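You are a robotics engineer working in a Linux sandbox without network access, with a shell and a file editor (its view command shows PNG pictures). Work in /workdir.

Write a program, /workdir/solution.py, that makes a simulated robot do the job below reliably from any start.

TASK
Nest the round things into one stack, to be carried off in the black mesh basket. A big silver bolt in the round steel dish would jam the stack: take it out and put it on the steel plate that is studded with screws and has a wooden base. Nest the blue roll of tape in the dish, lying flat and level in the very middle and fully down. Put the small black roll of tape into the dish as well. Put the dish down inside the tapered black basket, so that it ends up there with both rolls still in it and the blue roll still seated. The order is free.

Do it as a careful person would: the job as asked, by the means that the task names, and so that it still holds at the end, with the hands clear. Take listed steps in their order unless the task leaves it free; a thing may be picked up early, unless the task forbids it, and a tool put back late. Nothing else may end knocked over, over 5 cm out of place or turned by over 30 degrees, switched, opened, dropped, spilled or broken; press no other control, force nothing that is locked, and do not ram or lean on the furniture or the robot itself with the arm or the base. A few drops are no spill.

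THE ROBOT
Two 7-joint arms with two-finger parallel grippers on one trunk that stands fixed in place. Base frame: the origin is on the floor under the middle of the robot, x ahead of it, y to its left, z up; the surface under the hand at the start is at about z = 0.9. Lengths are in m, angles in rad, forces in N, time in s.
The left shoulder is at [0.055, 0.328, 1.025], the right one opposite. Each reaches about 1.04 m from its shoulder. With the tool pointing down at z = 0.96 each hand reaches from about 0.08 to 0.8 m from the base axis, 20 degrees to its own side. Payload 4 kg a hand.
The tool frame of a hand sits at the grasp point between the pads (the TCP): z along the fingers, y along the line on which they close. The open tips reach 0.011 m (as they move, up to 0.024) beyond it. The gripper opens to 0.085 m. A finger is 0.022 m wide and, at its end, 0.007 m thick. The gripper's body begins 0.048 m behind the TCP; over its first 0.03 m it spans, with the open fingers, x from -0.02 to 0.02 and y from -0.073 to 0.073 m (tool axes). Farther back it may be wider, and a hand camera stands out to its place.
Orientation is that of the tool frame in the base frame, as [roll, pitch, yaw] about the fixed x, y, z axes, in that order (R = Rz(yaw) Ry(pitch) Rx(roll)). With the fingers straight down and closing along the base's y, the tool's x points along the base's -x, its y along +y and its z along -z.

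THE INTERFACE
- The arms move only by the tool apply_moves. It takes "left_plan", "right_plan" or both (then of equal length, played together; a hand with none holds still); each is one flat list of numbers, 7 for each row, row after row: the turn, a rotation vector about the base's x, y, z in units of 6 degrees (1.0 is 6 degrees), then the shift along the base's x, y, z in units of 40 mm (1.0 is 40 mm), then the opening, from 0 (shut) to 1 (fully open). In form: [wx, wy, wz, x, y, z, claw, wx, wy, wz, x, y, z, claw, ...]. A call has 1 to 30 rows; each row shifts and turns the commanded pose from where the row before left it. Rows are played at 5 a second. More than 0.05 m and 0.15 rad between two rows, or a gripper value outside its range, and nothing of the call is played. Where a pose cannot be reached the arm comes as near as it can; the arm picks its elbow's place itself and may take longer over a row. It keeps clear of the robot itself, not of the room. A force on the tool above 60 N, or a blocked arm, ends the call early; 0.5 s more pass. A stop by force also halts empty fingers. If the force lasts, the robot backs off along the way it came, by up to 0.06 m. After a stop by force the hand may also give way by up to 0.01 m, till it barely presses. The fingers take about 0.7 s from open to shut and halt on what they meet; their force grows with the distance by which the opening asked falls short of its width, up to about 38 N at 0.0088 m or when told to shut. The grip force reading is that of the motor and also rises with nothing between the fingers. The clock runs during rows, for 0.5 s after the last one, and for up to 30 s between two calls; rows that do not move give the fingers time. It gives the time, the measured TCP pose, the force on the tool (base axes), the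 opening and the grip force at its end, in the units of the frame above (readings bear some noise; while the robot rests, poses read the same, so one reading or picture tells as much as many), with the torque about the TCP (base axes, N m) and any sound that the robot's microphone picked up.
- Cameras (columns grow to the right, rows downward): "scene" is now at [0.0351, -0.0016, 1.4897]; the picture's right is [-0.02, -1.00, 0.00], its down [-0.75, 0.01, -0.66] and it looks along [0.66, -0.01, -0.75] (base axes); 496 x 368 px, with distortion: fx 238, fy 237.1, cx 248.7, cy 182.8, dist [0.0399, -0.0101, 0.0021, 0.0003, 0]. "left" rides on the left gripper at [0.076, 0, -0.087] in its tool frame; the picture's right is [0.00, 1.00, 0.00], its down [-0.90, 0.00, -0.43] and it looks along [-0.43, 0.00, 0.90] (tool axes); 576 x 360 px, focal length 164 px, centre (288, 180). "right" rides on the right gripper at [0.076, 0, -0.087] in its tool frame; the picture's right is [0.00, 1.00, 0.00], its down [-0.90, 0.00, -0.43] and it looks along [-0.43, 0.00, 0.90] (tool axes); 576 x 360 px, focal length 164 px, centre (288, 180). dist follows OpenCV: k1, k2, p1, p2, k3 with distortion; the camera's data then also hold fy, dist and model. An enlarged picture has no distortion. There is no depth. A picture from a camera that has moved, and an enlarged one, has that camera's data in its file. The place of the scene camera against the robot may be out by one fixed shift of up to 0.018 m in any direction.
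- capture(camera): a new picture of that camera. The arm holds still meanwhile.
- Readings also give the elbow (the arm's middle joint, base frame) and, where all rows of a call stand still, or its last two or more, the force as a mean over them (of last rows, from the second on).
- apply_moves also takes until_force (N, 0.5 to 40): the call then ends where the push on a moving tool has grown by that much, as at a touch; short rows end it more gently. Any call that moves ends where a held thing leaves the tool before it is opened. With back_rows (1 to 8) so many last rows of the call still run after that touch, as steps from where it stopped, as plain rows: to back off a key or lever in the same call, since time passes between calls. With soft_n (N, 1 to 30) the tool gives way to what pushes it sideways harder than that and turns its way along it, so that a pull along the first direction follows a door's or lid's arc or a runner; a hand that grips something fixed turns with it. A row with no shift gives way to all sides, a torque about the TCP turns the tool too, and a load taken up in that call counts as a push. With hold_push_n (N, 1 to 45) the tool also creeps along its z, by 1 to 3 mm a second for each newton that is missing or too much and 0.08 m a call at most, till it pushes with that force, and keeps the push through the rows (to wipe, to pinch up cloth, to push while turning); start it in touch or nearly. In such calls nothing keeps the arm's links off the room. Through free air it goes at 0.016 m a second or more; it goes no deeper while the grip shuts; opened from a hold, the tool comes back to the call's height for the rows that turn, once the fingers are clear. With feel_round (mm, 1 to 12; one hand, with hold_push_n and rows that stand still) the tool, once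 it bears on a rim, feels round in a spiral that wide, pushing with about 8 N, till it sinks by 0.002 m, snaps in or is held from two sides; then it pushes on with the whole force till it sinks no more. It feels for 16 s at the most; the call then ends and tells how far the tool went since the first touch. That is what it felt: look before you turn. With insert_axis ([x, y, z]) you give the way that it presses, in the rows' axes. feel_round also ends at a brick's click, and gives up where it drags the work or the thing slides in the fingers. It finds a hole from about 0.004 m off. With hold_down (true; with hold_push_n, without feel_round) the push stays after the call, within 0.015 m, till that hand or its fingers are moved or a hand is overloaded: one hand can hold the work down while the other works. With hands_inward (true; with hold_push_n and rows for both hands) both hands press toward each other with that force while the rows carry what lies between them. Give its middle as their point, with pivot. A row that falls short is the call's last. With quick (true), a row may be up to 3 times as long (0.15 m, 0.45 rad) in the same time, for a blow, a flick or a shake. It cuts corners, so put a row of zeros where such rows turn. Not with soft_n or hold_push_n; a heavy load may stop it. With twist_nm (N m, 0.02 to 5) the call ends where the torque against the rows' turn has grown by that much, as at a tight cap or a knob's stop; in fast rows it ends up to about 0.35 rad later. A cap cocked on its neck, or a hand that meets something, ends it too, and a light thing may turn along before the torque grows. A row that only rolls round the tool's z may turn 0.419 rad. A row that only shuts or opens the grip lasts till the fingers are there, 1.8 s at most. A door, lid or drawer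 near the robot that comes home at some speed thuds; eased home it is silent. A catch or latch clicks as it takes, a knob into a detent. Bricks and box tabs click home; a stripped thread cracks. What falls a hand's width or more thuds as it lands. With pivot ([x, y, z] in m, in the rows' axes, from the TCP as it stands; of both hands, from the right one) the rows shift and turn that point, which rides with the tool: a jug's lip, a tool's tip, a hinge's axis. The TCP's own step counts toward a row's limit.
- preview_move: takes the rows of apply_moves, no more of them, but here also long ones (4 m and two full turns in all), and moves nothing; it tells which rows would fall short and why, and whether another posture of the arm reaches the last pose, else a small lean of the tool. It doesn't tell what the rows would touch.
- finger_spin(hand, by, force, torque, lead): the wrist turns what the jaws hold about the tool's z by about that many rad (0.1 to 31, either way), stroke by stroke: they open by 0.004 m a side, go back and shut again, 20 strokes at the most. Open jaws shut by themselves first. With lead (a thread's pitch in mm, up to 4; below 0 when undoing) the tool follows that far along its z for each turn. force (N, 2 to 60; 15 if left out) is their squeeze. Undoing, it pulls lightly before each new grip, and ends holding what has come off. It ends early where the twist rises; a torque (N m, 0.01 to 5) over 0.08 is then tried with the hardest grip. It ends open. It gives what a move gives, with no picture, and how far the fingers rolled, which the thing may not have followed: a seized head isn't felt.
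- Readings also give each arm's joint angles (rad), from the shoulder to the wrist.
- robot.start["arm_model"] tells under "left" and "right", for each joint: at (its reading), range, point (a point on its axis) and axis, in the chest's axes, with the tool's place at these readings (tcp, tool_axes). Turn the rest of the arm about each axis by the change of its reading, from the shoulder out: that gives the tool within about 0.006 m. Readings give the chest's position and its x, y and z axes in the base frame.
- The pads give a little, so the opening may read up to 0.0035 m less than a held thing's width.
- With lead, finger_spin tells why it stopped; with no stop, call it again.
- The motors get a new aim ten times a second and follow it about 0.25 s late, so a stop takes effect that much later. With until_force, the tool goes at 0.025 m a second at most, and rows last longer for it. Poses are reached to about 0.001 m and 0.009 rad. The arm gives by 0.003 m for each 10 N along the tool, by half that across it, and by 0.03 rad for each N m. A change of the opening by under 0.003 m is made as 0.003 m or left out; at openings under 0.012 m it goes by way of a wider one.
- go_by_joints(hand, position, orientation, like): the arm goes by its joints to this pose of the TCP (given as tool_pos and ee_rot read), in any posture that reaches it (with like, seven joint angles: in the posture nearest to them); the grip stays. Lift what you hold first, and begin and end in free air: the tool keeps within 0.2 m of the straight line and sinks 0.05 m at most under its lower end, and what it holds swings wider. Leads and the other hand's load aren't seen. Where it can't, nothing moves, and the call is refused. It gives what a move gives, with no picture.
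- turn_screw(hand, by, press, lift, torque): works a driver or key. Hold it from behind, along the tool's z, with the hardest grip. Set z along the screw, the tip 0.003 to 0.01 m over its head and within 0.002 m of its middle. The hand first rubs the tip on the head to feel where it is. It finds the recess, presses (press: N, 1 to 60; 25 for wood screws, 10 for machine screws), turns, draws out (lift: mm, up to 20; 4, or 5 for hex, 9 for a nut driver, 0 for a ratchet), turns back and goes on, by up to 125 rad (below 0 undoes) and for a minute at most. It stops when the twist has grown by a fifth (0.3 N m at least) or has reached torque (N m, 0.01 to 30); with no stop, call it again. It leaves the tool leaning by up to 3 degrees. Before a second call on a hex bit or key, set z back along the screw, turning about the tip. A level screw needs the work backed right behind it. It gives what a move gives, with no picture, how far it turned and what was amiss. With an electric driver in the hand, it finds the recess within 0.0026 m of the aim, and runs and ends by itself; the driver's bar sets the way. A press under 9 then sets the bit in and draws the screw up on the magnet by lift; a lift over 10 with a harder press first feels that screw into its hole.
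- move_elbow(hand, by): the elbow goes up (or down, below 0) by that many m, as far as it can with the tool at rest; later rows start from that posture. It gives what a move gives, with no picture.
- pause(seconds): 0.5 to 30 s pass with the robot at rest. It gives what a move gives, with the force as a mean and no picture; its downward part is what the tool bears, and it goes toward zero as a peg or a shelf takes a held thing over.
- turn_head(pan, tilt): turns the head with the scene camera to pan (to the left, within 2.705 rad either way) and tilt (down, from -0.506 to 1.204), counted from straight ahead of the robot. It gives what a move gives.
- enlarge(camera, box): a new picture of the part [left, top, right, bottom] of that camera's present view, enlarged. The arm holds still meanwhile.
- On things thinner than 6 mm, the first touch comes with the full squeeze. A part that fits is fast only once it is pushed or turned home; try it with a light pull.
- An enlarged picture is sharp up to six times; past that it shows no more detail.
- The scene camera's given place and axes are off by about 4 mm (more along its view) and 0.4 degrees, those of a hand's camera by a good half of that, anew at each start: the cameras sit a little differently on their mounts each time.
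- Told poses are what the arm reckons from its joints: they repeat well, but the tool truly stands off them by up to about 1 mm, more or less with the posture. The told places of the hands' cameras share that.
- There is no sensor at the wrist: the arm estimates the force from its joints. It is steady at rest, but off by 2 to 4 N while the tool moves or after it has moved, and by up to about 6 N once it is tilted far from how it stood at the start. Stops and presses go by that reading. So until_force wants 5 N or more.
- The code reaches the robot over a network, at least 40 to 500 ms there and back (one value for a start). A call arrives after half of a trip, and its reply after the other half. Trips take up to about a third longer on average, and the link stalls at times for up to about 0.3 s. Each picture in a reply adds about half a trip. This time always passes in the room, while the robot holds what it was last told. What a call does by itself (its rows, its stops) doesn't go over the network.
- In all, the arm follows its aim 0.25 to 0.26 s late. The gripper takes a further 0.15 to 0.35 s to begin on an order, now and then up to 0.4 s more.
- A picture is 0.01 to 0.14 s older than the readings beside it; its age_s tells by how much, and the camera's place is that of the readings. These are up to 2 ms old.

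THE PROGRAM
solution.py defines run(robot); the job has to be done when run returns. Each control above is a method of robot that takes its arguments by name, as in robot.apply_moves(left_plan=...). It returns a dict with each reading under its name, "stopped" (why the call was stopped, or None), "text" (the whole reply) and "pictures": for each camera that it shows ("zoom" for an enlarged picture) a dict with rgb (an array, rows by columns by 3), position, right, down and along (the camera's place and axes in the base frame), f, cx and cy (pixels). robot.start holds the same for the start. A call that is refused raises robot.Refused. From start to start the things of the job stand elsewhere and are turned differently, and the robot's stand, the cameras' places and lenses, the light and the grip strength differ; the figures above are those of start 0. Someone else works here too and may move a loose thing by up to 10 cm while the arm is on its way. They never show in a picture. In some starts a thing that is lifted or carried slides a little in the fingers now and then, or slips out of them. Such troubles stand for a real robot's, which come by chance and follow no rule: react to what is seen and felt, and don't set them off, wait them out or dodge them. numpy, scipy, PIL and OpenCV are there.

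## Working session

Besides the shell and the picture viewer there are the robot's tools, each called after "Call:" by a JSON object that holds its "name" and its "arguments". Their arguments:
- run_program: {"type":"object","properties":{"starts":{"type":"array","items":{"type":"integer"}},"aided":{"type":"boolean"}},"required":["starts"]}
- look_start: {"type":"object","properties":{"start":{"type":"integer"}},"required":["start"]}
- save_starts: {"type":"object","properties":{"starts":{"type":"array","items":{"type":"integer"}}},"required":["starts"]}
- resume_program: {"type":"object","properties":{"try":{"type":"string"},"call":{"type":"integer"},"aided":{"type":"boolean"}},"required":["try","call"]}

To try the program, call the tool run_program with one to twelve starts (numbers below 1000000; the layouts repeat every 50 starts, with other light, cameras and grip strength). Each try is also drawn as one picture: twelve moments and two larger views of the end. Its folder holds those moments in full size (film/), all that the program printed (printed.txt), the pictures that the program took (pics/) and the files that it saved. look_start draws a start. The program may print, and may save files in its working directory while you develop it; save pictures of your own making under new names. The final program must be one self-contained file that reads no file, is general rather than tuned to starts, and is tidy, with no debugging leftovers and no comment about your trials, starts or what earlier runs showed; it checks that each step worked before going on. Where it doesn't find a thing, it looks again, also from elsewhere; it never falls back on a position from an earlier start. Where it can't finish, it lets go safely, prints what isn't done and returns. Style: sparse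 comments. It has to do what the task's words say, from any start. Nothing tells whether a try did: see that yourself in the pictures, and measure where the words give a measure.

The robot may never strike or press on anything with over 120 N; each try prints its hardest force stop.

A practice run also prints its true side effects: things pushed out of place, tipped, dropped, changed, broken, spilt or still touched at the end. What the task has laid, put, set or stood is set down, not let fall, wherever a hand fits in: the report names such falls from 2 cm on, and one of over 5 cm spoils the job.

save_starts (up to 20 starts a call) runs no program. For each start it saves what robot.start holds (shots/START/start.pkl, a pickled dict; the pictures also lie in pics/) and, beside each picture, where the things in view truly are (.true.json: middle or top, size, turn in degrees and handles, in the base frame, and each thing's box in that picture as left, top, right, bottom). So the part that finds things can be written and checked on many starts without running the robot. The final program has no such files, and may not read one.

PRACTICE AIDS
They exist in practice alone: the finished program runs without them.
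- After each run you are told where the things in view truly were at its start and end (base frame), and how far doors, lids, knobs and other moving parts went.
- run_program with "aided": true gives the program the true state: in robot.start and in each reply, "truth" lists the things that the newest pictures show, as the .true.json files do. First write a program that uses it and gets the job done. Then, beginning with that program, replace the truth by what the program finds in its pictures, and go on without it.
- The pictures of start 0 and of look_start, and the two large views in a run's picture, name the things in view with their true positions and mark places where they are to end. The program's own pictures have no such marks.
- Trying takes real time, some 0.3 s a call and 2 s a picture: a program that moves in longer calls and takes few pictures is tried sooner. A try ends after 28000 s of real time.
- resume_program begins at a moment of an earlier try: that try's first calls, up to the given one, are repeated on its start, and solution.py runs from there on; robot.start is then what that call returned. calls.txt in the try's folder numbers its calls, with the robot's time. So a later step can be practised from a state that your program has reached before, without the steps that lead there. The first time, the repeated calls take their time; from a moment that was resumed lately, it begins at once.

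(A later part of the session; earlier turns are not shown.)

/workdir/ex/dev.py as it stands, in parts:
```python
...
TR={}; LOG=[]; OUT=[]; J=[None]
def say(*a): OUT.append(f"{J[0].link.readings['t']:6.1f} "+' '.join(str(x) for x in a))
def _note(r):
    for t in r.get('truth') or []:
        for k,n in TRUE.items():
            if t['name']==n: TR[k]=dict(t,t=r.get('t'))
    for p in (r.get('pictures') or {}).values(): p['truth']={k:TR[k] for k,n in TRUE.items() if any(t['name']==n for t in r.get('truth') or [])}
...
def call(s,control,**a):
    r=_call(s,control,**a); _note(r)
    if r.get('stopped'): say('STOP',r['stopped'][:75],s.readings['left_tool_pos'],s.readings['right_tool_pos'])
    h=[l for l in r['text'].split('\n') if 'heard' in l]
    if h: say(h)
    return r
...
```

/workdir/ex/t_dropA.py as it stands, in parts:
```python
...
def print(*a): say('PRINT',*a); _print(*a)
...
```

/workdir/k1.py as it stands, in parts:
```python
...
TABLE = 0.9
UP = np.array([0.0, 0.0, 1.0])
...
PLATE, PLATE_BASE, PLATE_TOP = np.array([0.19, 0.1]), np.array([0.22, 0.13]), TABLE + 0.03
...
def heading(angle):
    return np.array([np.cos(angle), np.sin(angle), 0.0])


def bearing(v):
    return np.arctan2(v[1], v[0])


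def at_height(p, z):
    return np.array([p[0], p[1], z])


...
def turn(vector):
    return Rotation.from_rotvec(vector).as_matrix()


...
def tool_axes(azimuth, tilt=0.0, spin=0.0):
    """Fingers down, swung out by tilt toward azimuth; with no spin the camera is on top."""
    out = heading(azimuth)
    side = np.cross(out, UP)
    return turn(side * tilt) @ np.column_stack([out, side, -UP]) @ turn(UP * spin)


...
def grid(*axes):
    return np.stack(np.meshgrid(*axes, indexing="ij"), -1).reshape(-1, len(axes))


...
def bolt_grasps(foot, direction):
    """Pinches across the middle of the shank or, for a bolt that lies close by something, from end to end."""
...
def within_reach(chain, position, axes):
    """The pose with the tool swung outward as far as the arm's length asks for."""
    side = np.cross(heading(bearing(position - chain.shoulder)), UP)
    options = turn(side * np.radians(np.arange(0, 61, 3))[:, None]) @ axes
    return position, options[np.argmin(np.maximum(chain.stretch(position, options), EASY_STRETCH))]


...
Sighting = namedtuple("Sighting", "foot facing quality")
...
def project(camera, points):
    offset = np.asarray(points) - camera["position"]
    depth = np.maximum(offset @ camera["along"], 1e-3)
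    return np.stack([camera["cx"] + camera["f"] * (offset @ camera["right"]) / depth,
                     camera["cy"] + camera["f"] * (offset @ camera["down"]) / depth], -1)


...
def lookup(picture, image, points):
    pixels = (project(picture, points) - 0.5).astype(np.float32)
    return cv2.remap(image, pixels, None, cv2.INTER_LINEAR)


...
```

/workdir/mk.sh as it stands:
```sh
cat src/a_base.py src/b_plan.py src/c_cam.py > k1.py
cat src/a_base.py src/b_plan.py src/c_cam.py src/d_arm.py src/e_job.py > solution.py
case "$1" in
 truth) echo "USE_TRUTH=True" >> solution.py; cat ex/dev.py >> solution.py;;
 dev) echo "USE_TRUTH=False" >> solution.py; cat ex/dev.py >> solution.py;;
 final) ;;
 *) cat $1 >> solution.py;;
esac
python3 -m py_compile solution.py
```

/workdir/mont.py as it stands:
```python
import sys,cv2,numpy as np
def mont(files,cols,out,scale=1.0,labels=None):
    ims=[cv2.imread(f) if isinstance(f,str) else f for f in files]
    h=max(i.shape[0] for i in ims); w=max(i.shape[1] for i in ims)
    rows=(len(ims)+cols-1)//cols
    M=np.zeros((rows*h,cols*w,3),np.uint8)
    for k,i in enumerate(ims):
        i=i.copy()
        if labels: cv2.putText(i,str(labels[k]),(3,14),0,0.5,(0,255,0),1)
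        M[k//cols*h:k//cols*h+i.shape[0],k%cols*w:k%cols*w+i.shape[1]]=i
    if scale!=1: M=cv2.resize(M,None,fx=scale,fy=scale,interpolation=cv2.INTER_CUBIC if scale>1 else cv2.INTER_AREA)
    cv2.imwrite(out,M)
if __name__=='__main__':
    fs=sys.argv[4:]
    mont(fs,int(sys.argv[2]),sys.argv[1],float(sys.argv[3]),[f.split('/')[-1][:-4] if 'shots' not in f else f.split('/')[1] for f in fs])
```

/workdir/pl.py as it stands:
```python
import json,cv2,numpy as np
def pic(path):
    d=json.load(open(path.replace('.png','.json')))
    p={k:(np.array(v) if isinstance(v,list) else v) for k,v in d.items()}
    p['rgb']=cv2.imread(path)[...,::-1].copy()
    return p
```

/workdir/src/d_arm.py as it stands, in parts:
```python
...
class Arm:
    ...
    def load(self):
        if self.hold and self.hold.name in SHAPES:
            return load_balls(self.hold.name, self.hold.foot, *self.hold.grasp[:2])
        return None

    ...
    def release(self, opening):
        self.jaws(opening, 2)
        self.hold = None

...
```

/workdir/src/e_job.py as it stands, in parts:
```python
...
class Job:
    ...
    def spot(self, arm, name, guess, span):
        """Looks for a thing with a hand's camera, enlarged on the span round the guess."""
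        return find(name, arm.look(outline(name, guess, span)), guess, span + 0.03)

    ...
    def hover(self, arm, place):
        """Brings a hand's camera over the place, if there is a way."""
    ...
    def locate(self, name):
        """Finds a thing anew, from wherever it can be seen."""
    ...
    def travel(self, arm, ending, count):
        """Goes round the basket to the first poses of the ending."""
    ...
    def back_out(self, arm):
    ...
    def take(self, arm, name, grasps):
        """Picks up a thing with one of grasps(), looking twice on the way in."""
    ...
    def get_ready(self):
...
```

```bash
cd /workdir; cat > t17.py <<'E'
from k1 import *
from pl import pic
from mont import mont
np.set_printoptions(precision=2,suppress=True,linewidth=200)
ims=[]
for n in ('075','076','077','086'):
    p=pic(f'runs/032_start42/pics/{n}_zoom.png')
    foot,yaw=np.array([0.662,0.1145,0.914]),np.radians(60)
    g=grid(np.arange(-120,120)*1e-4,np.arange(-400,400)*1e-4,[0.008])[:,[1,0,2]]
    pts=(foot+g@turn(UP*yaw).T).reshape(240,800,3)
    im=cv2.remap(p['rgb'],(project(p,pts)-.5).astype(np.float32),None,cv2.INTER_CUBIC); ims.append(im[...,::-1])
    lines = grid([-0.002, -0.001, 0, 0.001, 0.002], np.arange(200) * 0.0002 - 0.02, [0.0105])[:, [1, 0, 2]]
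    points = (foot + lines @ turn(UP * yaw).T).reshape(5, -1, 3)
    light = lookup(p, p["rgb"].astype(np.float32).mean(2), points)
    power = (abs(np.fft.rfft(light * np.hanning(200))) ** 2).sum(0)
    print(n,(power[5:50]/power[9:].sum()*100).round().astype(int))
mont(ims,2,'v/a.png')
E
python3 t17.py
```

```text
075 [ 1 15 14  2  0  0  0  2 12  8  0  0  0  0  3  7  2  0  0  0  1 10 11  1  0  0  0  6 22  7  0  0  0  0  0  0  0  0  0  0  0  0  0  0  0]
076 [ 2  3  3  1  0  0  0  0  0  0  0  0  0  0  1  2  0  2 12  5  1 18 18  1  1  2  0  0  0  0  0  0  0  0  0  0  0  0  0  0  0  0  0  1  7]
077 [ 1  0  0  0  0  0  0  0  0  0  0  0  0  0  0  0  0  0  1  3  5 12 43 25  1  0  0  0  0  0  0  0  0  0  0  0  0  0  0  0  0  0  0  0  0]
086 [ 2 17 18  1  0  0  0  1  7  6  1  0  0  0  2  5  1  0  0  0  1 12 15  1  0  0  0  4 23 10  0  0  0  0  0  0  0  0  0  0  0  0  0  0  0]
```

View /workdir/v/a.png

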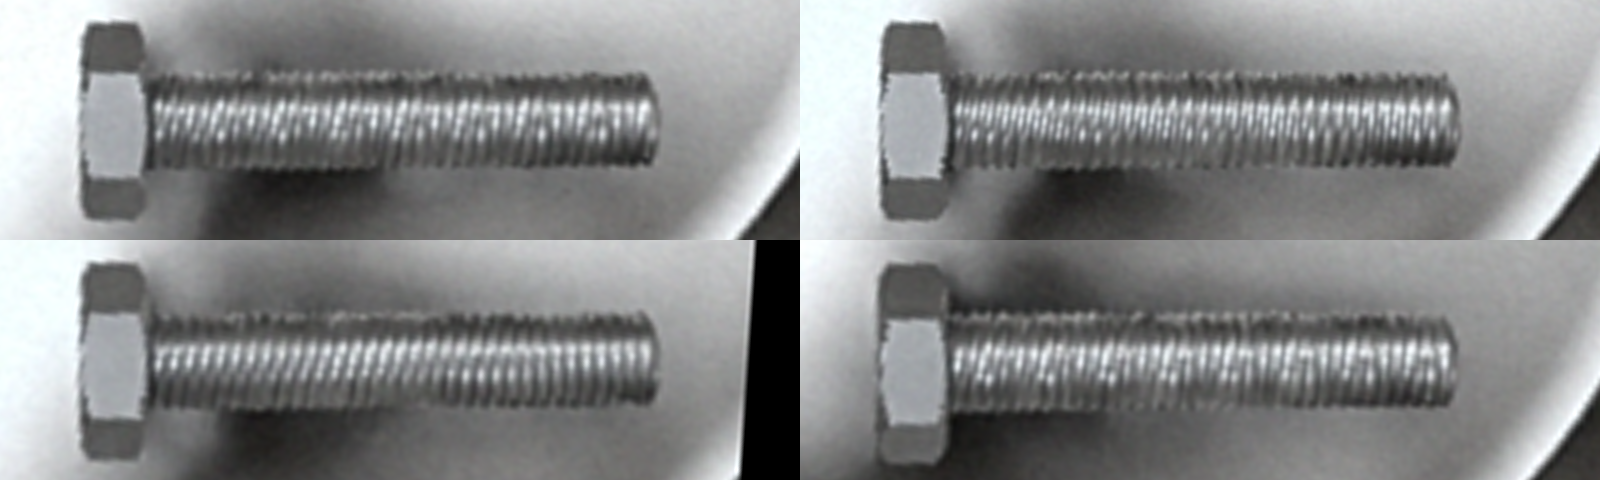

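```bash
cd /workdir; head -75 runs/032_start40/calls.txt | awk '{printf "%s:%s ",$1,substr($4,1,5)}'; P=runs/032_start40/pics; echo; ls $P/*.png | sed -n 14,70p | xargs -n1 basename | cut -c1-3 | tr '\n' ' '; python3 mont.py v/a.png 5 0.55 $(ls $P/*.png | sed -n 14,48p)
```

```text
1:apply 2:go_by 3:enlar 4:apply 5:go_by 6:enlar 7:turn_ 8:enlar 9:apply 10:enlar 11:apply 12:enlar 13:enlar 14:enlar 15:enlar 16:enlar 17:enlar 18:apply 19:apply 20:enlar 21:apply 22:enlar 23:apply 24:apply 25:enlar 26:apply 27:apply 28:apply 29:apply 30:pause 31:apply 32:apply 33:enlar 34:enlar 35:enlar 36:apply 37:enlar 38:enlar 39:apply 40:apply 41:enlar 42:apply 43:apply 44:enlar 45:apply 46:apply 47:enlar 48:enlar 49:enlar 50:apply 51:enlar 52:enlar 53:apply 54:enlar 55:apply 56:apply 57:enlar 58:enlar 59:enlar 60:apply 61:enlar 62:enlar 63:apply 64:enlar 65:apply 66:apply 67:enlar 68:enlar 69:enlar 70:apply 71:enlar 72:enlar 73:enlar 74:enlar 75:enlar 
026 028 032 044 045 046 049 050 054 058 062 063 064 067 068 070 074 075 076 079 080 083 087 088 089 091 092 094 095 096 098 101 104 105 107 109 110 111 112 113 116 121 122 123 125 126 129 132 133 134 137 138 139 140 141 143 147 
```

View /workdir/v/a.png

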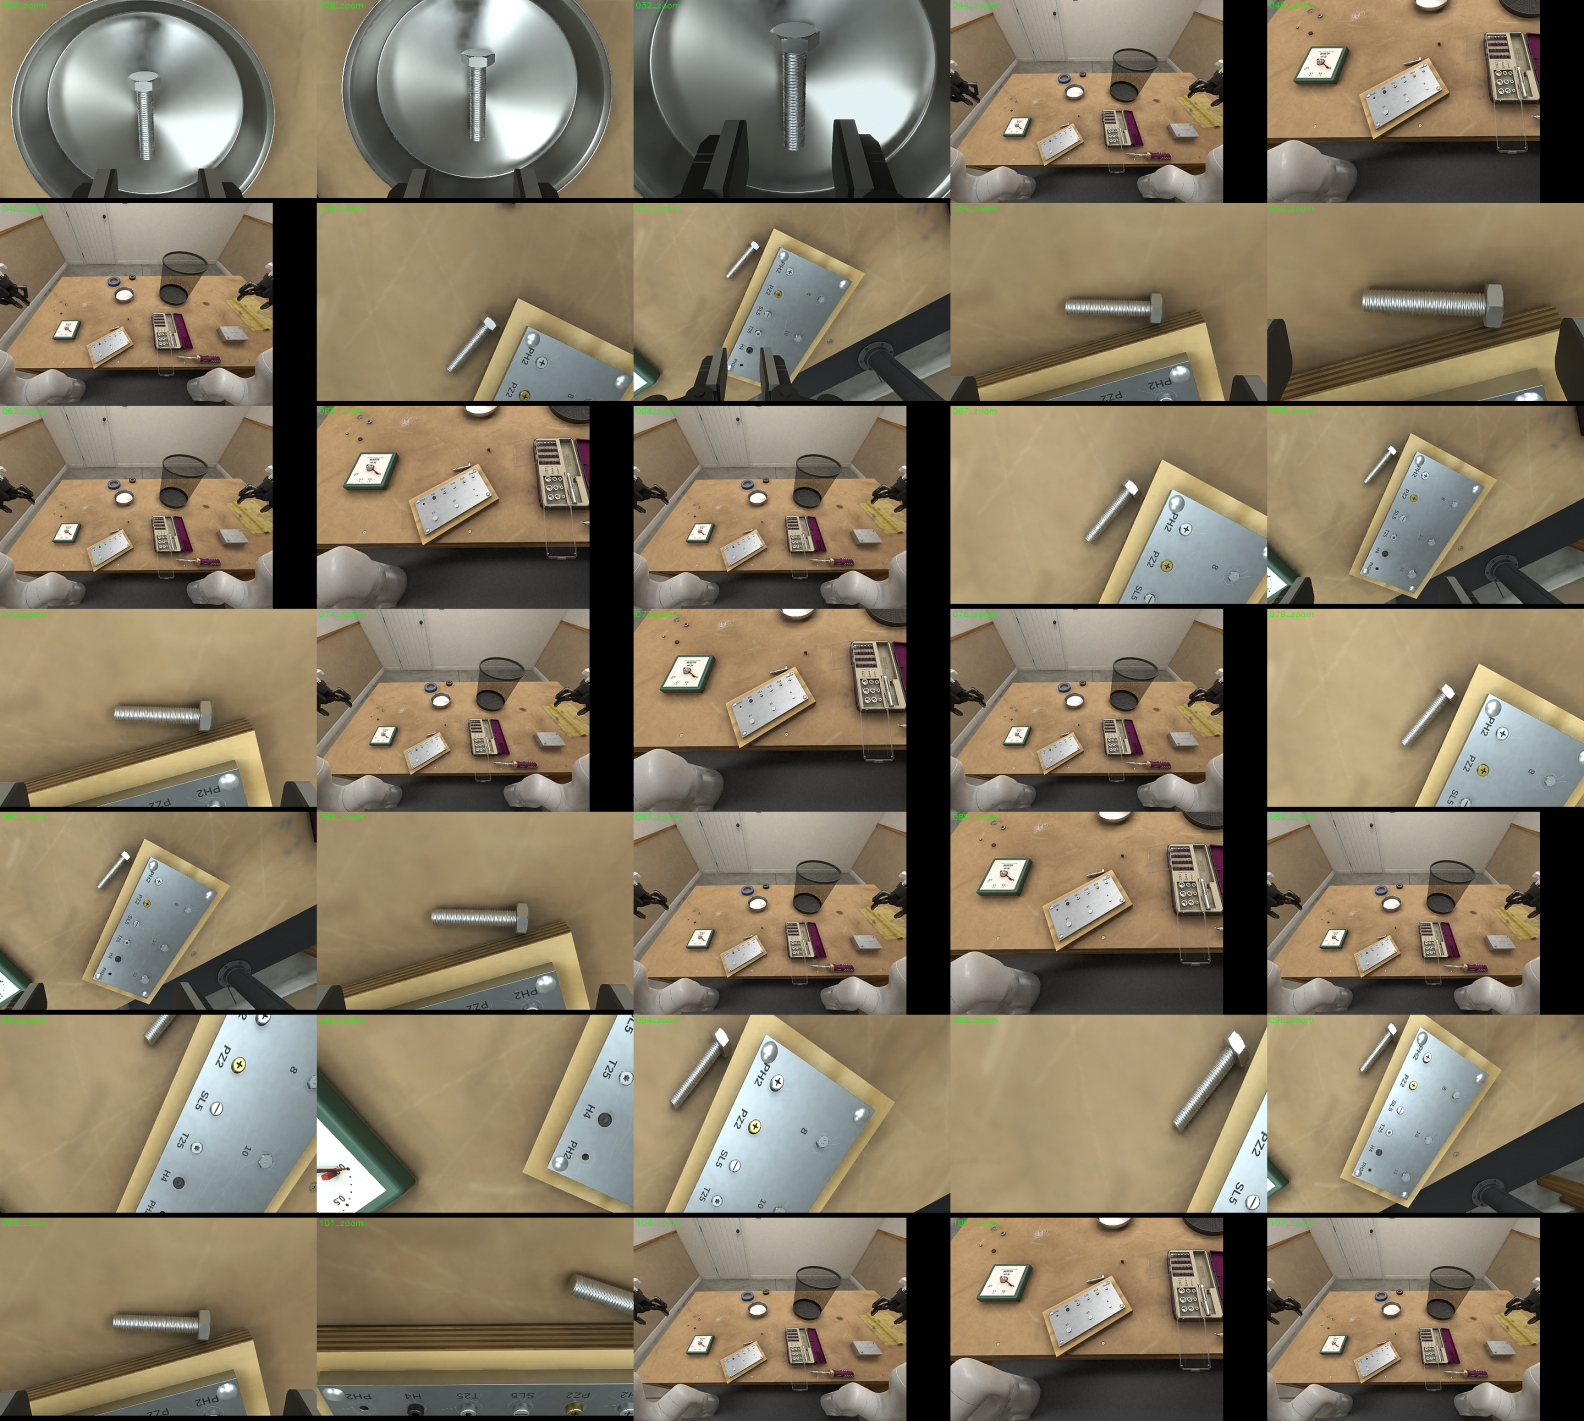

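```bash
cd /workdir; cat > bds.py <<'E'
import pickle,glob,numpy as np,os,sys
D=pickle.load(open('bolt_ds.pkl','rb')) if os.path.exists('bolt_ds.pkl') else {}
for r in sorted(glob.glob('runs/*/log.pkl')):
    run=r.split('/')[1]
    if run in D: continue
    D[run]=[]
    for i,e in enumerate(pickle.load(open(r,'rb'))):
        if e.get('name')=='bolt' and 'hand' in e['pic']:
            D[run].append(dict(e,i=i))
pickle.dump(D,open('bolt_ds.pkl','wb'))
n=0
for run,v in D.items():
    n+=len(v)
print(n,[(k[:3]+k[9:],len(v)) for k,v in D.items() if len(v)>6])
e=v[0]; print(e['pic']['truth'].get('bolt'),e['pic'].keys(),e['span'])
E
python3 bds.py; ls -la bolt_ds.pkl; cat ex/drop_hook.py ex/t_dropA.py | head -50
```

```text
408 [('02012', 9), ('02013', 23), ('02115', 7), ('02423', 8), ('02425', 48), ('02426', 11), ('02522', 7), ('02525', 11), ('02639', 10), ('027158', 7), ('027167', 50), ('02751', 7)]
{'name': 'ten millimetre bolt', 'centre': [0.68, 0.14, 0.923], 'size': [0.058, 0.02, 0.017], 'yaw': 90.0, 'tilt': 0, 'foot_top_z': [0.914, 0.931], 't': None} dict_keys(['position', 'right', 'down', 'along', 'f', 'cx', 'cy', 'age_s', 'rgb', 'truth', 'hand', 'side', 'held', 'lens_error']) 0.03
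-rw-r--r-- 1 agent agent 254664246 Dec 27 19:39 bolt_ds.pkl
_ob=Job.over_basket; DROPPED=set()
def over_basket(s,goal):
    d=_ob(s,goal); arm=s.right
    if arm.hold and arm.hold.name in DROP and arm.hold.name not in DROPPED:
        DROPPED.add(arm.hold.name); rng=np.random.default_rng(int(abs(s.at['plate'][0])*1e3)+len(DROPPED))
        p,a=arm.pose; arm.go([(p+heading(rng.uniform(0,6.3))*rng.uniform(0,.04)+UP*.01,a)])
        arm.jaws(min(arm.gap+.025,.085)); arm.link.call('pause',seconds=1); arm.jaws(0.0)
        arm.link.call('capture',camera='right')
        say('FORCED',arm.hold.name,[(k,TR[k]['centre'],TR[k]['tilt']) for k in('dish',arm.hold.name)])
        raise Trouble('forced drop')
    return d
Job.over_basket=over_basket
USE_TRUTH=False; DROP=('blue','black')


# ======== development wrapper
import pickle
np.set_printoptions(precision=4,suppress=True,linewidth=200)
TRUE={'bolt':"ten millimetre bolt",'plate':"steel test plate",'blue':"masking tape",'dish':"steel parts dish",'black':"insulating tape",'basket':"waste paper basket"}
TR={}; LOG=[]; OUT=[]; J=[None]
def say(*a): OUT.append(f"{J[0].link.readings['t']:6.1f} "+' '.join(str(x) for x in a))
def _note(r):
    for t in r.get('truth') or []:
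        for k,n in TRUE.items():
            if t['name']==n: TR[k]=dict(t,t=r.get('t'))
    for p in (r.get('pictures') or {}).values(): p['truth']={k:TR[k] for k,n in TRUE.items() if any(t['name']==n for t in r.get('truth') or [])}
_call=Link.call
def call(s,control,**a):
    r=_call(s,control,**a); _note(r)
    if r.get('stopped'): say('STOP',r['stopped'][:75],s.readings['left_tool_pos'],s.readings['right_tool_pos'])
    h=[l for l in r['text'].split('\n') if 'heard' in l]
    if h: say(h)
    return r
Link.call=call
_look=Arm.look
def look(s,points): return dict(_look(s,points),hand=(*s.pose,s.gap),side=s.side,held=s.hold and s.hold.name,lens_error=s.lens_error)
Arm.look=look
HH={'bolt':.009,'plate':.016,'blue':.0125,'black':.0095,'dish':.021,'basket':.145}
_find=find
def find(name,picture,guess,span):
    s=_find(name,picture,guess,span); t=picture['truth'].get(name); H='hand' in picture
    LOG.append(dict(name=name,pic=picture,guess=np.array(guess),span=span-.03*H,held=picture.get('held'),known={k:np.array(v) for k,v in J[0].at.items()},found=s and (s.foot.copy(),s.facing,s.quality),t=J[0].link.readings['t']))
    if s or H: say('find',len(LOG)-1,name,'H' if H else 'S',s and s.foot,s and round(s.quality,2),*(['| err',(s.foot+UP*HH[name]-t['centre']).round(4)*1e3 if s else t['centre'],t['tilt']] if t else []))
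    return s
def _trace(cls,name,after=lambda s,r,*a:''):
    f=getattr(cls,name)
    def g(s,*a,**k):
        r=f(s,*a,**k); say(name,after(s,r,*a)); return r
    setattr(cls,name,g)
_trace(Arm,'feel',lambda s,r,*a:f"{s.side} short {r:.4f} F {s.reading('ft_force')} o {s.gap}")
```

```bash
cd /workdir; cat > ex/g_tail.py <<'E'

_find2=find
def find(name,picture,guess,span):
    s=_find2(name,picture,guess,span) if name!='bolt' else None
    if name=='bolt':
        t=picture['truth'].get(name)
        LOG.append(dict(name=name,pic=picture,guess=np.array(guess),span=span-.03,held=picture.get('held'),known={k:np.array(v) for k,v in J[0].at.items()},found=None,t=J[0].link.readings['t']))
        t=TR['bolt']
        return Sighting(at_height(t['centre'],t['foot_top_z'][0]),heading(np.radians(t['yaw'])),1)
    return s
_n=Job.note
def note(s,name,sighting,slack):
    _n(s,name,sighting,slack)
    if name=='bolt': s.at[name]=sighting.foot
Job.note=note
def run(robot):
    _note(robot.start); J[0]=j=Job(robot); arm=j.left
    try:
        j.get_ready(); j.locate('plate'); j.locate('dish')
        rng=np.random.default_rng(int(j.at['plate'][0]*1e5))
        j.note('bolt',find('bolt',j.scene,np.zeros(3),0),0); LOG.pop()
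        for k in range(9):
            try:
                j.take(arm,'bolt',lambda: bolt_grasps(j.at['bolt'],j.facing['bolt']))
                lane=j.facing['plate']; side=np.cross(UP,lane); u=rng.uniform()
                if u<.5:
                    c=rng.uniform(-1,1,2); c[rng.integers(2)]=rng.choice([-1,1]); c=c*(PLATE_BASE/2+rng.uniform(-.025,.012))
                    target=j.at['plate']+c[0]*lane+c[1]*side
                    if target[0]<j.at['plate'][0]: target=j.at['plate']-c[0]*lane-c[1]*side
                elif u<.8: target=j.at['dish']+heading(rng.uniform(1.5,4.7))*rng.uniform(.02,.09)
                else: target=j.at['dish']+rng.uniform(.3,1)*(j.at['plate']-j.at['dish'])+heading(np.pi/2)*rng.uniform(-.08,.08)
                j.back_out(arm)
                ax=tool_axes(bearing(target-arm.chain.shoulder)+rng.uniform(-.8,.8))
                j.travel(arm,[within_reach(arm.chain,at_height(target,TABLE+rng.uniform(.07,.15)),ax)],1)
                arm.release(.03); j.link.call('pause',seconds=2); j.link.call('capture',camera='left')
            except Trouble as e:
                say('TROUBLE',e); arm.release(.03); j.back_out(arm); j.link.call('capture',camera='left')
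            t=TR['bolt']; say('BOLT',t['centre'],t['yaw'],t['tilt'],t['foot_top_z'])
            if t['centre'][2]<.89: break
            for n in range(2):
                p=at_height(np.array(t['centre'])+np.r_[rng.uniform(-.06,.06,2),0],t['foot_top_z'][0])
                try:
                    if j.hover(arm,p):
                        j.spot(arm,'bolt',p,.04); j.spot(arm,'bolt',p,.1)
                        j.note('bolt',j.spot(arm,'bolt',at_height(t['centre'],p[2]),.01),0)
                except Trouble as e: say('TROUBLE',e)
    finally:
        pickle.dump(LOG,open('log.pkl','wb')); open('trace.txt','w').write('\n'.join(OUT)+'\n')
E
(echo "USE_TRUTH=False"; cat ex/dev.py ex/g_tail.py) > ex/g_bolt.py; sh mk.sh ex/g_bolt.py
```

```text
(no output)
```

Call:
{"name": "run_program", "arguments": {"starts": [40,42,3,7,15,22], "aided": true}}

```text
start 40: the program ran to its end; ended at 228 s after 109 calls; force stops 0; side effects: bolt is still touched; picture: runs/033_start40/film.png
truly, at the start (base frame, m): ten millimetre bolt middle [0.63, 0.09, 0.923], turned 90.0 degrees; steel test plate middle [0.246, 0.14, 0.916], turned 121.0 degrees; masking tape middle [0.806, 0.194, 0.912], turned -132.0 degrees; steel parts dish middle [0.63, 0.09, 0.921], turned 90.0 degrees; insulating tape middle [0.87, 0.032, 0.909], turned 47.0 degrees; waste paper basket middle [0.64, -0.292, 1.045], turned 23.0 degrees; gauge spindle middle [0.34, 0.409, 0.937], turned to 0.0 degrees (shut 0.0, open 122.0); red peak hand middle [0.334, 0.402, 0.932], turned to 0.0 degrees (shut 0.0, open 124.0); torque gauge middle [0.34, 0.41, 0.915], turned 90.0 degrees; purple case lid middle [0.333, -0.278, 0.909], turned to 190.6 degrees (shut 0.0, open 191.0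); extension bar middle [0.273, -0.195, 0.932], turned -90.0 degrees; back cover screw middle [0.272, -0.502, 0.941], turned 90.0 degrees; ribbed cross-head bit middle [0.38, -0.161, 0.925], turned 90.0 degrees; hex socket screw middle [0.246, 0.193, 0.928], turned 121.0 degrees; bar clip middle [0.247, -0.188, 0.932], slid to -0.0 (shut 0.0, open 0.002); screwdriver set case middle [0.335, -0.176, 0.919], turned 90.0 degrees
truly, at the end (base frame, m): ten millimetre bolt middle [0.065, 0.328, 1.09], turned 48.0 degrees; steel test plate middle [0.246, 0.14, 0.916], turned 122.0 degrees; masking tape middle [0.806, 0.194, 0.912], turned -132.0 degrees; steel parts dish middle [0.63, 0.09, 0.921], turned 90.0 degrees; insulating tape middle [0.87, 0.032, 0.909], turned 47.0 degrees; waste paper basket middle [0.64, -0.292, 1.045], turned 23.0 degrees; front cover screw middle [0.328, -0.598, 0.941], turned 90.0 degrees; box cover plate middle [0.3, -0.55, 0.941], turned 90.0 degrees; die-cast box middle [0.3, -0.55, 0.92], turned 90.0 degrees; big hex bolt middle [0.192, 0.178, 0.928], turned 122.0 degrees; hex socket screw middle [0.246, 0.193, 0.928], turned 122.0 degrees; star screw middle [0.262, 0.167, 0.928], turned 122.0 degrees; middle hex bolt middle [0.224, 0.126, 0.928], turned 122.0 degrees; red peak hand middle [0.334, 0.402, 0.932], turned to 0.0 degrees (shut 0.0, open 124.0); gauge spindle middle [0.34, 0.409, 0.937], turned to 0.0 degrees (shut 0.0, open 122.0); ratchet screwdriver middle [0.173, -0.369, 0.916], turned -3.0 degrees
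truly, parts that move: gauge spindle turns from 0 (shut) to 122 (open) degrees: 0 at the start, 0 to 0 on the way, 0 at the end; red peak hand turns from 0 (shut) to 124 (open) degrees: 0 at the start, 0 to 0 on the way, 0 at the end; purple case lid turns from 0 (shut) to 191 (open) degrees: 190.6 at the start, 190.6 to 190.6 on the way, 190.6 at the end; bar clip slides from 0 (shut) to 2 (open) mm: -0 at the start, -0 to -0 on the way, -0 at the end; clear bit cover turns from 0 (shut) to 200 (open) degrees: 200 at the start, 200 to 200 on the way, 200 at the end; ratchet collar turns from -24 (shut) to 24 (open) degrees: -0 at the start, -0 to -0 on the way, -0 at the end

start 42: the program ran to its end; ended at 312 s after 195 calls; force stops 0; side effects: bolt was dropped, not set down; ten millimetre bolt was let fall 7 cm into its place; picture: runs/033_start42/film.png
truly, at the start (base frame, m): ten millimetre bolt middle [0.68, 0.09, 0.923], turned 90.0 degrees; steel test plate middle [0.318, 0.146, 0.916], turned -96.0 degrees; masking tape middle [0.737, 0.312, 0.912], turned 20.0 degrees; steel parts dish middle [0.68, 0.09, 0.921], turned 90.0 degrees; insulating tape middle [0.867, -0.167, 0.909], turned -143.0 degrees; waste paper basket middle [0.681, -0.213, 1.045], turned 0.0 degrees; gauge spindle middle [0.39, 0.409, 0.937], turned to 0.0 degrees (shut 0.0, open 122.0); red peak hand middle [0.384, 0.402, 0.932], turned to 0.0 degrees (shut 0.0, open 124.0); torque gauge middle [0.39, 0.41, 0.915], turned 90.0 degrees; purple case lid middle [0.383, -0.278, 0.909], turned to 190.6 degrees (shut 0.0, open 191.0); cross-head screw middle [0.298, 0.223, 0.928], turned -96.0 degrees; extension bar middle [0.323, -0.195, 0.932],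 turned -90.0 degrees; back cover screw middle [0.322, -0.502, 0.941], turned 90.0 degrees; ribbed cross-head screw middle [0.295, 0.194, 0.928], turned -96.0 degrees; ratchet collar middle [0.227, -0.308, 0.917], turned to -0.0 degrees (shut -24.0, open 24.0); ratchet screwdriver middle [0.223, -0.369, 0.916], turned -3.0 degrees
truly, at the end (base frame, m): ten millimetre bolt middle [0.668, 0.125, 0.921], turned -12.0 degrees; steel test plate middle [0.318, 0.146, 0.916], turned -96.0 degrees; masking tape middle [0.737, 0.312, 0.912], turned 20.0 degrees; steel parts dish middle [0.68, 0.09, 0.921], turned 90.0 degrees; insulating tape middle [0.867, -0.167, 0.909], turned -143.0 degrees; waste paper basket middle [0.681, -0.213, 1.045], turned 0.0 degrees; box cover plate middle [0.35, -0.55, 0.941], turned 90.0 degrees; front cover screw middle [0.378, -0.598, 0.941], turned 90.0 degrees; die-cast box middle [0.35, -0.55, 0.92], turned 90.0 degrees; ratchet screwdriver middle [0.223, -0.369, 0.916], turned -3.0 degrees; purple case lid middle [0.383, -0.278, 0.909], turned to 190.6 degrees (shut 0.0, open 191.0); ratchet collar middle [0.227, -0.308, 0.917], turned to -0.0 degrees (shut -24.0, open 24.0); clear bit cover middle [0.449, -0.071, 0.919], turned to 200.0 degrees (shut 0.0, open 200.0); big hex bolt middle [0.338, 0.084, 0.928], turned -96.0 degrees; penetrating oil can middle [0.28, -0.87, 0.981], turned 110.0 degrees; socket adaptor middle [0.476, -0.117, 0.925], turned 90.0 degrees
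truly, parts that move: gauge spindle turns from 0 (shut) to 122 (open) degrees: 0 at the start, 0 to 0 on the way, 0 at the end; red peak hand turns from 0 (shut) to 124 (open) degrees: 0 at the start, 0 to 0 on the way, 0 at the end; purple case lid turns from 0 (shut) to 191 (open) degrees: 190.6 at the start, 190.6 to 190.6 on the way, 190.6 at the end; ratchet collar turns from -24 (shut) to 24 (open) degrees: -0 at the start, -0 to -0 on the way, -0 at the end; magnetic bit holder turns from 0 (shut) to 360 (open) degrees: -0 at the start, -0 to -0 on the way, -0 at the end; clear bit cover turns from 0 (shut) to 200 (open) degrees: 200 at the start, 200 to 200 on the way, 200 at the end

start 3: the program ran to its end; ended at 286 s after 192 calls; force stops 0; side effects: bolt is still touched; picture: runs/033_start3/film.png
truly, at the start (base frame, m): ten millimetre bolt middle [0.63, 0.09, 0.923], turned 90.0 degrees; steel test plate middle [0.287, 0.099, 0.916], turned 83.0 degrees; masking tape middle [0.822, 0.303, 0.912], turned -85.0 degrees; steel parts dish middle [0.63, 0.09, 0.921], turned 90.0 degrees; insulating tape middle [0.835, 0.078, 0.909], turned 15.0 degrees; waste paper basket middle [0.616, -0.271, 1.045], turned -99.0 degrees; gauge spindle middle [0.34, 0.409, 0.937], turned to 0.0 degrees (shut 0.0, open 122.0); red peak hand middle [0.334, 0.402, 0.932], turned to 0.0 degrees (shut 0.0, open 124.0); torque gauge middle [0.34, 0.41, 0.915], turned 90.0 degrees; purple case lid middle [0.333, -0.278, 0.909], turned to 190.6 degrees (shut 0.0, open 191.0); extension bar middle [0.273, -0.195, 0.932], turned -90.0 degrees; back cover screw middle [0.272, -0.502, 0.941], turned 90.0 degrees; ribbed cross-head bit middle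 [0.38, -0.161, 0.925], turned 90.0 degrees; screwdriver set case middle [0.335, -0.176, 0.919], turned 90.0 degrees; seven millimetre socket middle [0.298, -0.167, 0.923], turned 79.0 degrees; hex socket screw middle [0.32, 0.14, 0.928], turned 83.0 degrees
truly, at the end (base frame, m): ten millimetre bolt middle [0.338, 0.153, 1.076], turned 58.0 degrees; steel test plate middle [0.287, 0.099, 0.916], turned 83.0 degrees; steel parts dish middle [0.716, 0.11, 0.921], turned 92.0 degrees; insulating tape middle [0.835, 0.078, 0.909], turned 15.0 degrees; waste paper basket middle [0.616, -0.271, 1.045], turned -99.0 degrees; star screw middle [0.317, 0.11, 0.928], turned 83.0 degrees; slotted screw middle [0.313, 0.081, 0.928], turned 83.0 degrees; middle hex bolt middle [0.261, 0.102, 0.928], turned 83.0 degrees; front cover screw middle [0.328, -0.598, 0.941], turned 90.0 degrees; box cover plate middle [0.3, -0.55, 0.941], turned 90.0 degrees; ribbed cross-head screw middle [0.309, 0.051, 0.928], turned 83.0 degrees; cross-head screw middle [0.305, 0.021, 0.928], turned 83.0 degrees; small hex bolt middle [0.254, 0.043, 0.927], turned 83.0 degrees; die-cast box middle [0.3, -0.55, 0.92], turned 90.0 degrees; spare cross-head screw middle [0.418, 0.049, 0.905], turned 115.0 degrees; clear bit cover middle [0.399, -0.071, 0.919], turned to 200.0 degrees (shut 0.0, open 200.0)
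truly, parts that move: gauge spindle turns from 0 (shut) to 122 (open) degrees: 0 at the start, 0 to 0 on the way, 0 at the end; red peak hand turns from 0 (shut) to 124 (open) degrees: 0 at the start, 0 to 0 on the way, 0 at the end; purple case lid turns from 0 (shut) to 191 (open) degrees: 190.6 at the start, 190.6 to 190.6 on the way, 190.6 at the end; clear bit cover turns from 0 (shut) to 200 (open) degrees: 200 at the start, 200 to 200 on the way, 200 at the end; ratchet collar turns from -24 (shut) to 24 (open) degrees: -0 at the start, -0 to -0 on the way, -0 at the end

start 7: the program ran to its end; ended at 351 s after 194 calls; force stops 0; side effects: bolt was dropped, not set down; ten millimetre bolt was let fall 35 cm into its place; picture: runs/033_start7/film.png
truly, at the start (base frame, m): ten millimetre bolt middle [0.63, 0.09, 0.923], turned 90.0 degrees; steel test plate middle [0.223, 0.138, 0.916], turned 107.0 degrees; masking tape middle [0.804, 0.306, 0.912], turned -58.0 degrees; steel parts dish middle [0.63, 0.09, 0.921], turned 90.0 degrees; insulating tape middle [0.856, -0.1, 0.909], turned -144.0 degrees; waste paper basket middle [0.636, -0.227, 1.045], turned -85.0 degrees; gauge spindle middle [0.34, 0.409, 0.937], turned to 0.0 degrees (shut 0.0, open 122.0); red peak hand middle [0.334, 0.402, 0.932], turned to 0.0 degrees (shut 0.0, open 124.0); torque gauge middle [0.34, 0.41, 0.915], turned 90.0 degrees; purple case lid middle [0.333, -0.278, 0.909], turned to 190.6 degrees (shut 0.0, open 191.0); extension bar middle [0.273, -0.195, 0.932], turned -90.0 degrees; back cover screw middle [0.272, -0.502, 0.941], turned 90.0 degrees; ribbed cross-head bit middle [0.38, -0.161, 0.925], turned 90.0 degrees; screwdriver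 set case middle [0.335, -0.176, 0.919], turned 90.0 degrees; seven millimetre socket middle [0.298, -0.167, 0.923], turned 79.0 degrees; hex socket screw middle [0.237, 0.189, 0.928], turned 107.0 degrees
truly, at the end (base frame, m): ten millimetre bolt middle [0.332, 0.11, 0.906], turned -163.0 degrees; steel test plate middle [0.223, 0.138, 0.916], turned 107.0 degrees; steel parts dish middle [0.63, 0.09, 0.921], turned 90.0 degrees; insulating tape middle [0.856, -0.1, 0.909], turned -144.0 degrees; waste paper basket middle [0.576, -0.198, 1.045], turned -85.0 degrees; ribbed cross-head screw middle [0.263, 0.103, 0.928], turned 107.0 degrees; cross-head screw middle [0.271, 0.074, 0.928], turned 107.0 degrees; slotted screw middle [0.254, 0.132, 0.928], turned 107.0 degrees; front cover screw middle [0.328, -0.598, 0.941], turned 90.0 degrees; box cover plate middle [0.3, -0.55, 0.941], turned 90.0 degrees; middle hex bolt middle [0.198, 0.131, 0.928], turned 107.0 degrees; die-cast box middle [0.3, -0.55, 0.92], turned 90.0 degrees; big hex bolt middle [0.181, 0.188, 0.928], turned 107.0 degrees; spare cross-head screw middle [0.418, 0.049, 0.905], turned 115.0 degrees; clear bit cover middle [0.399, -0.071, 0.919], turned to 200.0 degrees (shut 0.0, open 200.0); ribbed cross-head bit middle [0.357, -0.117, 0.925], turned 90.0 degrees
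truly, parts that move: gauge spindle turns from 0 (shut) to 122 (open) degrees: 0 at the start, 0 to 0 on the way, 0 at the end; red peak hand turns from 0 (shut) to 124 (open) degrees: 0 at the start, 0 to 0 on the way, 0 at the end; purple case lid turns from 0 (shut) to 191 (open) degrees: 190.6 at the start, 190.6 to 190.6 on the way, 190.6 at the end; clear bit cover turns from 0 (shut) to 200 (open) degrees: 200 at the start, 200 to 200 on the way, 200 at the end; ratchet collar turns from -24 (shut) to 24 (open) degrees: -0 at the start, -0 to -0 on the way, -0 at the end; magnetic bit holder turns from 0 (shut) to 360 (open) degrees: -0 at the start, -0 to -0 on the way, -0 at the end

start 15: the program ran to its end; ended at 266 s after 176 calls; force stops 0; side effects: ten millimetre bolt was let fall 3 cm into its place; picture: runs/033_start15/film.png
truly, at the start (base frame, m): ten millimetre bolt middle [0.68, 0.09, 0.923], turned 90.0 degrees; steel test plate middle [0.25, 0.086, 0.916], turned 91.0 degrees; masking tape middle [0.889, 0.026, 0.912], turned -157.0 degrees; steel parts dish middle [0.68, 0.09, 0.921], turned 90.0 degrees; insulating tape middle [0.874, -0.222, 0.909], turned 111.0 degrees; waste paper basket middle [0.68, -0.2, 1.045], turned 90.0 degrees; gauge spindle middle [0.39, 0.409, 0.937], turned to 0.0 degrees (shut 0.0, open 122.0); red peak hand middle [0.384, 0.402, 0.932], turned to 0.0 degrees (shut 0.0, open 124.0); torque gauge middle [0.39, 0.41, 0.915], turned 90.0 degrees; purple case lid middle [0.383, -0.278, 0.909], turned to 190.6 degrees (shut 0.0, open 191.0); extension bar middle [0.323, -0.195, 0.932], turned -90.0 degrees; back cover screw middle [0.322, -0.502, 0.941], turned 90.0 degrees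; ratchet collar middle [0.227, -0.308, 0.917], turned to -0.0 degrees (shut -24.0, open 24.0); ratchet screwdriver middle [0.223, -0.369, 0.916], turned -3.0 degrees; magnetic bit holder middle [0.229, -0.261, 0.919], turned to -0.0 degrees (shut 0.0, open 360.0); seven millimetre socket middle [0.348, -0.167, 0.923], turned 79.0 degrees
truly, at the end (base frame, m): ten millimetre bolt middle [0.321, 0.127, 0.924], turned 24.0 degrees; steel test plate middle [0.25, 0.086, 0.916], turned 91.0 degrees; masking tape middle [0.889, 0.026, 0.912], turned -157.0 degrees; steel parts dish middle [0.68, 0.09, 0.921], turned 90.0 degrees; insulating tape middle [0.874, -0.222, 0.909], turned 111.0 degrees; waste paper basket middle [0.68, -0.2, 1.045], turned 90.0 degrees; hex socket screw middle [0.277, 0.132, 0.928], turned 91.0 degrees; big hex bolt middle [0.223, 0.145, 0.928], turned 91.0 degrees; box cover plate middle [0.35, -0.55, 0.941], turned 90.0 degrees; star screw middle [0.278, 0.102, 0.928], turned 91.0 degrees; front cover screw middle [0.378, -0.598, 0.941], turned 90.0 degrees; middle hex bolt middle [0.224, 0.086, 0.928], turned 91.0 degrees; slotted screw middle [0.278, 0.072, 0.928], turned 91.0 degrees; die-cast box middle [0.35, -0.55, 0.92], turned 90.0 degrees; ribbed cross-head screw middle [0.279, 0.042, 0.928], turned 91.0 degrees; small hex bolt middle [0.225, 0.026, 0.927], turned 91.0 degrees
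truly, parts that move: gauge spindle turns from 0 (shut) to 122 (open) degrees: 0 at the start, 0 to 0 on the way, 0 at the end; red peak hand turns from 0 (shut) to 124 (open) degrees: 0 at the start, 0 to 0 on the way, 0 at the end; purple case lid turns from 0 (shut) to 191 (open) degrees: 190.6 at the start, 190.6 to 190.6 on the way, 190.6 at the end; ratchet collar turns from -24 (shut) to 24 (open) degrees: -0 at the start, -0 to -0 on the way, -0 at the end; magnetic bit holder turns from 0 (shut) to 360 (open) degrees: -0 at the start, -0 to -0 on the way, -0 at the end; clear bit cover turns from 0 (shut) to 200 (open) degrees: 200 at the start, 200 to 200 on the way, 200 at the end

start 22: the program ran to its end; ended at 323 s after 190 calls; force stops 0; side effects: bolt was dropped, not set down; ten millimetre bolt was let fall 10 cm into its place; picture: runs/033_start22/film.png
truly, at the start (base frame, m): ten millimetre bolt middle [0.63, 0.04, 0.923], turned 90.0 degrees; steel test plate middle [0.264, 0.051, 0.916], turned -144.0 degrees; masking tape middle [0.831, 0.281, 0.912], turned 24.0 degrees; steel parts dish middle [0.63, 0.04, 0.921], turned 90.0 degrees; insulating tape middle [0.76, 0.126, 0.909], turned 109.0 degrees; waste paper basket middle [0.642, -0.299, 1.045], turned -66.0 degrees; gauge spindle middle [0.34, 0.359, 0.937], turned to 0.0 degrees (shut 0.0, open 122.0); red peak hand middle [0.334, 0.352, 0.932], turned to 0.0 degrees (shut 0.0, open 124.0); torque gauge middle [0.34, 0.36, 0.915], turned 90.0 degrees; purple case lid middle [0.333, -0.328, 0.909], turned to 190.6 degrees (shut 0.0, open 191.0); extension bar middle [0.273, -0.245, 0.932], turned -90.0 degrees; screwdriver set case middle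 [0.335, -0.226, 0.919], turned 90.0 degrees; seven millimetre socket middle [0.298, -0.217, 0.923], turned 79.0 degrees; hex bit middle [0.426, -0.189, 0.925], turned 90.0 degrees; eight millimetre socket middle [0.298, -0.201, 0.923], turned 116.0 degrees; six millimetre socket middle [0.272, -0.217, 0.923], turned 92.0 degrees
truly, at the end (base frame, m): ten millimetre bolt middle [0.669, 0.051, 0.922], turned -60.0 degrees; steel test plate middle [0.264, 0.051, 0.916], turned -144.0 degrees; masking tape middle [0.831, 0.281, 0.912], turned 24.0 degrees; steel parts dish middle [0.629, 0.039, 0.921], turned 85.0 degrees; insulating tape middle [0.76, 0.126, 0.909], turned 109.0 degrees; waste paper basket middle [0.642, -0.299, 1.045], turned -66.0 degrees; box cover plate middle [0.3, -0.6, 0.941], turned 90.0 degrees; front cover screw middle [0.328, -0.648, 0.941], turned 90.0 degrees; die-cast box middle [0.3, -0.6, 0.92], turned 90.0 degrees; purple case lid middle [0.333, -0.328, 0.909], turned to 190.6 degrees (shut 0.0, open 191.0); ratchet screwdriver middle [0.173, -0.419, 0.916], turned -3.0 degrees; spare cross-head screw middle [0.418, -0.001, 0.905], turned 115.0 degrees; ratchet collar middle [0.177, -0.358, 0.917], turned to -0.0 degrees (shut -24.0, open 24.0); magnetic bit holder middle [0.179, -0.311, 0.919], turned to -0.0 degrees (shut 0.0, open 360.0); small hex bolt middle [0.328, 0.065, 0.927], turned -144.0 degrees; extension bar middle [0.273, -0.245, 0.932], turned -90.0 degrees
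truly, parts that move: gauge spindle turns from 0 (shut) to 122 (open) degrees: 0 at the start, 0 to 0 on the way, 0 at the end; red peak hand turns from 0 (shut) to 124 (open) degrees: 0 at the start, 0 to 0 on the way, 0 at the end; purple case lid turns from 0 (shut) to 191 (open) degrees: 190.6 at the start, 190.6 to 190.6 on the way, 190.6 at the end; ratchet collar turns from -24 (shut) to 24 (open) degrees: -0 at the start, -0 to -0 on the way, -0 at the end; clear bit cover turns from 0 (shut) to 200 (open) degrees: 200 at the start, 200 to 200 on the way, 200 at the end; magnetic bit holder turns from 0 (shut) to 360 (open) degrees: -0 at the start, -0 to -0 on the way, -0 at the end
```

```bash
cd /workdir; for s in 40 3 7; do echo == $s; grep -E "BOLT|TROUBLE|STOP" runs/033_start$s/trace.txt | grep -v "changed by" | cut -c1-125 | head -24; done
```

```text
== 40
  76.8 BOLT [0.36, 0.102, 0.909] 111.0 0 [0.9, 0.917]
 118.8 BOLT [0.267, 0.185, 0.999] 30.0 1 [0.99, 1.008]
 141.0 TROUBLE the left arm can't get there
 145.0 BOLT [0.171, 0.222, 1.271] 48.0 23 [1.252, 1.291]
 170.4 TROUBLE the left arm can't get there
 174.4 BOLT [0.134, 0.28, 1.269] 56.0 30 [1.253, 1.285]
 180.8 TROUBLE the left arm fell short of its aim
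 184.0 TROUBLE the left arm fell short of its aim
 184.0 TROUBLE the left arm can't get there
 184.0 BOLT [0.075, 0.329, 1.094] 60.0 3 [1.083, 1.104]
 190.7 TROUBLE the left arm fell short of its aim
 197.1 TROUBLE the left arm fell short of its aim
 197.1 TROUBLE the left arm can't get there
 197.1 BOLT [0.057, 0.328, 1.09] 87.0 5 [1.079, 1.101]
 204.5 TROUBLE the left arm fell short of its aim
 204.5 TROUBLE the left arm can't get there
 204.5 BOLT [0.064, 0.328, 1.09] 52.0 5 [1.079, 1.101]
 210.7 TROUBLE the left arm fell short of its aim
 214.8 TROUBLE the left arm fell short of its aim
 214.8 TROUBLE the left arm can't get there
 214.8 BOLT [0.065, 0.328, 1.09] 48.0 4 [1.079, 1.101]
 214.8 TROUBLE the left arm can't get there
 214.8 BOLT [0.065, 0.328, 1.09] 48.0 4 [1.079, 1.101]
 223.8 TROUBLE the left arm fell short of its aim
== 3
  63.1 BOLT [0.571, 0.049, 0.909] 118.0 0 [0.9, 0.917]
  79.9 TROUBLE the fingers met something on the way to the bolt
  84.9 BOLT [0.571, 0.049, 0.909] 118.0 0 [0.9, 0.917]
 100.9 TROUBLE the fingers met something on the way to the bolt
 103.2 STOP stopped in row 3 (left hand): the held thing left the tool; the commanded p [0.5721, 0.0489, 0.9528] [0.3662, -0.
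 106.4 BOLT [0.568, 0.047, 0.909] 118.0 0 [0.9, 0.917]
 134.8 BOLT [0.588, 0.078, 0.908] 107.0 60 [0.895, 0.922]
 165.5 BOLT [0.377, 0.111, 0.919] 172.0 63 [0.896, 0.941]
 196.5 BOLT [0.307, 0.262, 0.905] -105.0 172 [0.893, 0.918]
 229.5 BOLT [0.575, 0.04, 0.906] -4.0 120 [0.889, 0.922]
 244.8 TROUBLE the fingers met something on the way to the bolt
 248.1 BOLT [0.575, 0.04, 0.906] -4.0 120 [0.889, 0.922]
 280.6 BOLT [0.417, 0.132, 1.001] 30.0 120 [0.985, 1.018]
== 7
  75.7 BOLT [0.273, 0.018, 0.919] 85.0 24 [0.899, 0.939]
 110.9 BOLT [0.295, 0.22, 0.905] 156.0 172 [0.893, 0.918]
 144.8 BOLT [0.303, 0.178, 0.905] -75.0 172 [0.893, 0.918]
 183.2 BOLT [0.34, 0.148, 0.968] -99.0 172 [0.955, 0.98]
 236.2 TROUBLE the fingers met something on the way to the bolt
 239.2 BOLT [0.332, 0.11, 0.906] -163.0 120 [0.889, 0.922]
 260.5 TROUBLE the fingers met something on the way to the bolt
 266.1 BOLT [0.332, 0.11, 0.906] -163.0 120 [0.889, 0.922]
 287.2 TROUBLE the fingers met something on the way to the bolt
 290.8 BOLT [0.332, 0.11, 0.906] -163.0 120 [0.889, 0.922]
 313.4 TROUBLE the fingers met something on the way to the bolt
 319.2 BOLT [0.332, 0.11, 0.906] -163.0 120 [0.889, 0.922]
 338.1 TROUBLE the fingers met something on the way to the bolt
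 341.7 BOLT [0.332, 0.11, 0.906] -163.0 120 [0.889, 0.922]
```

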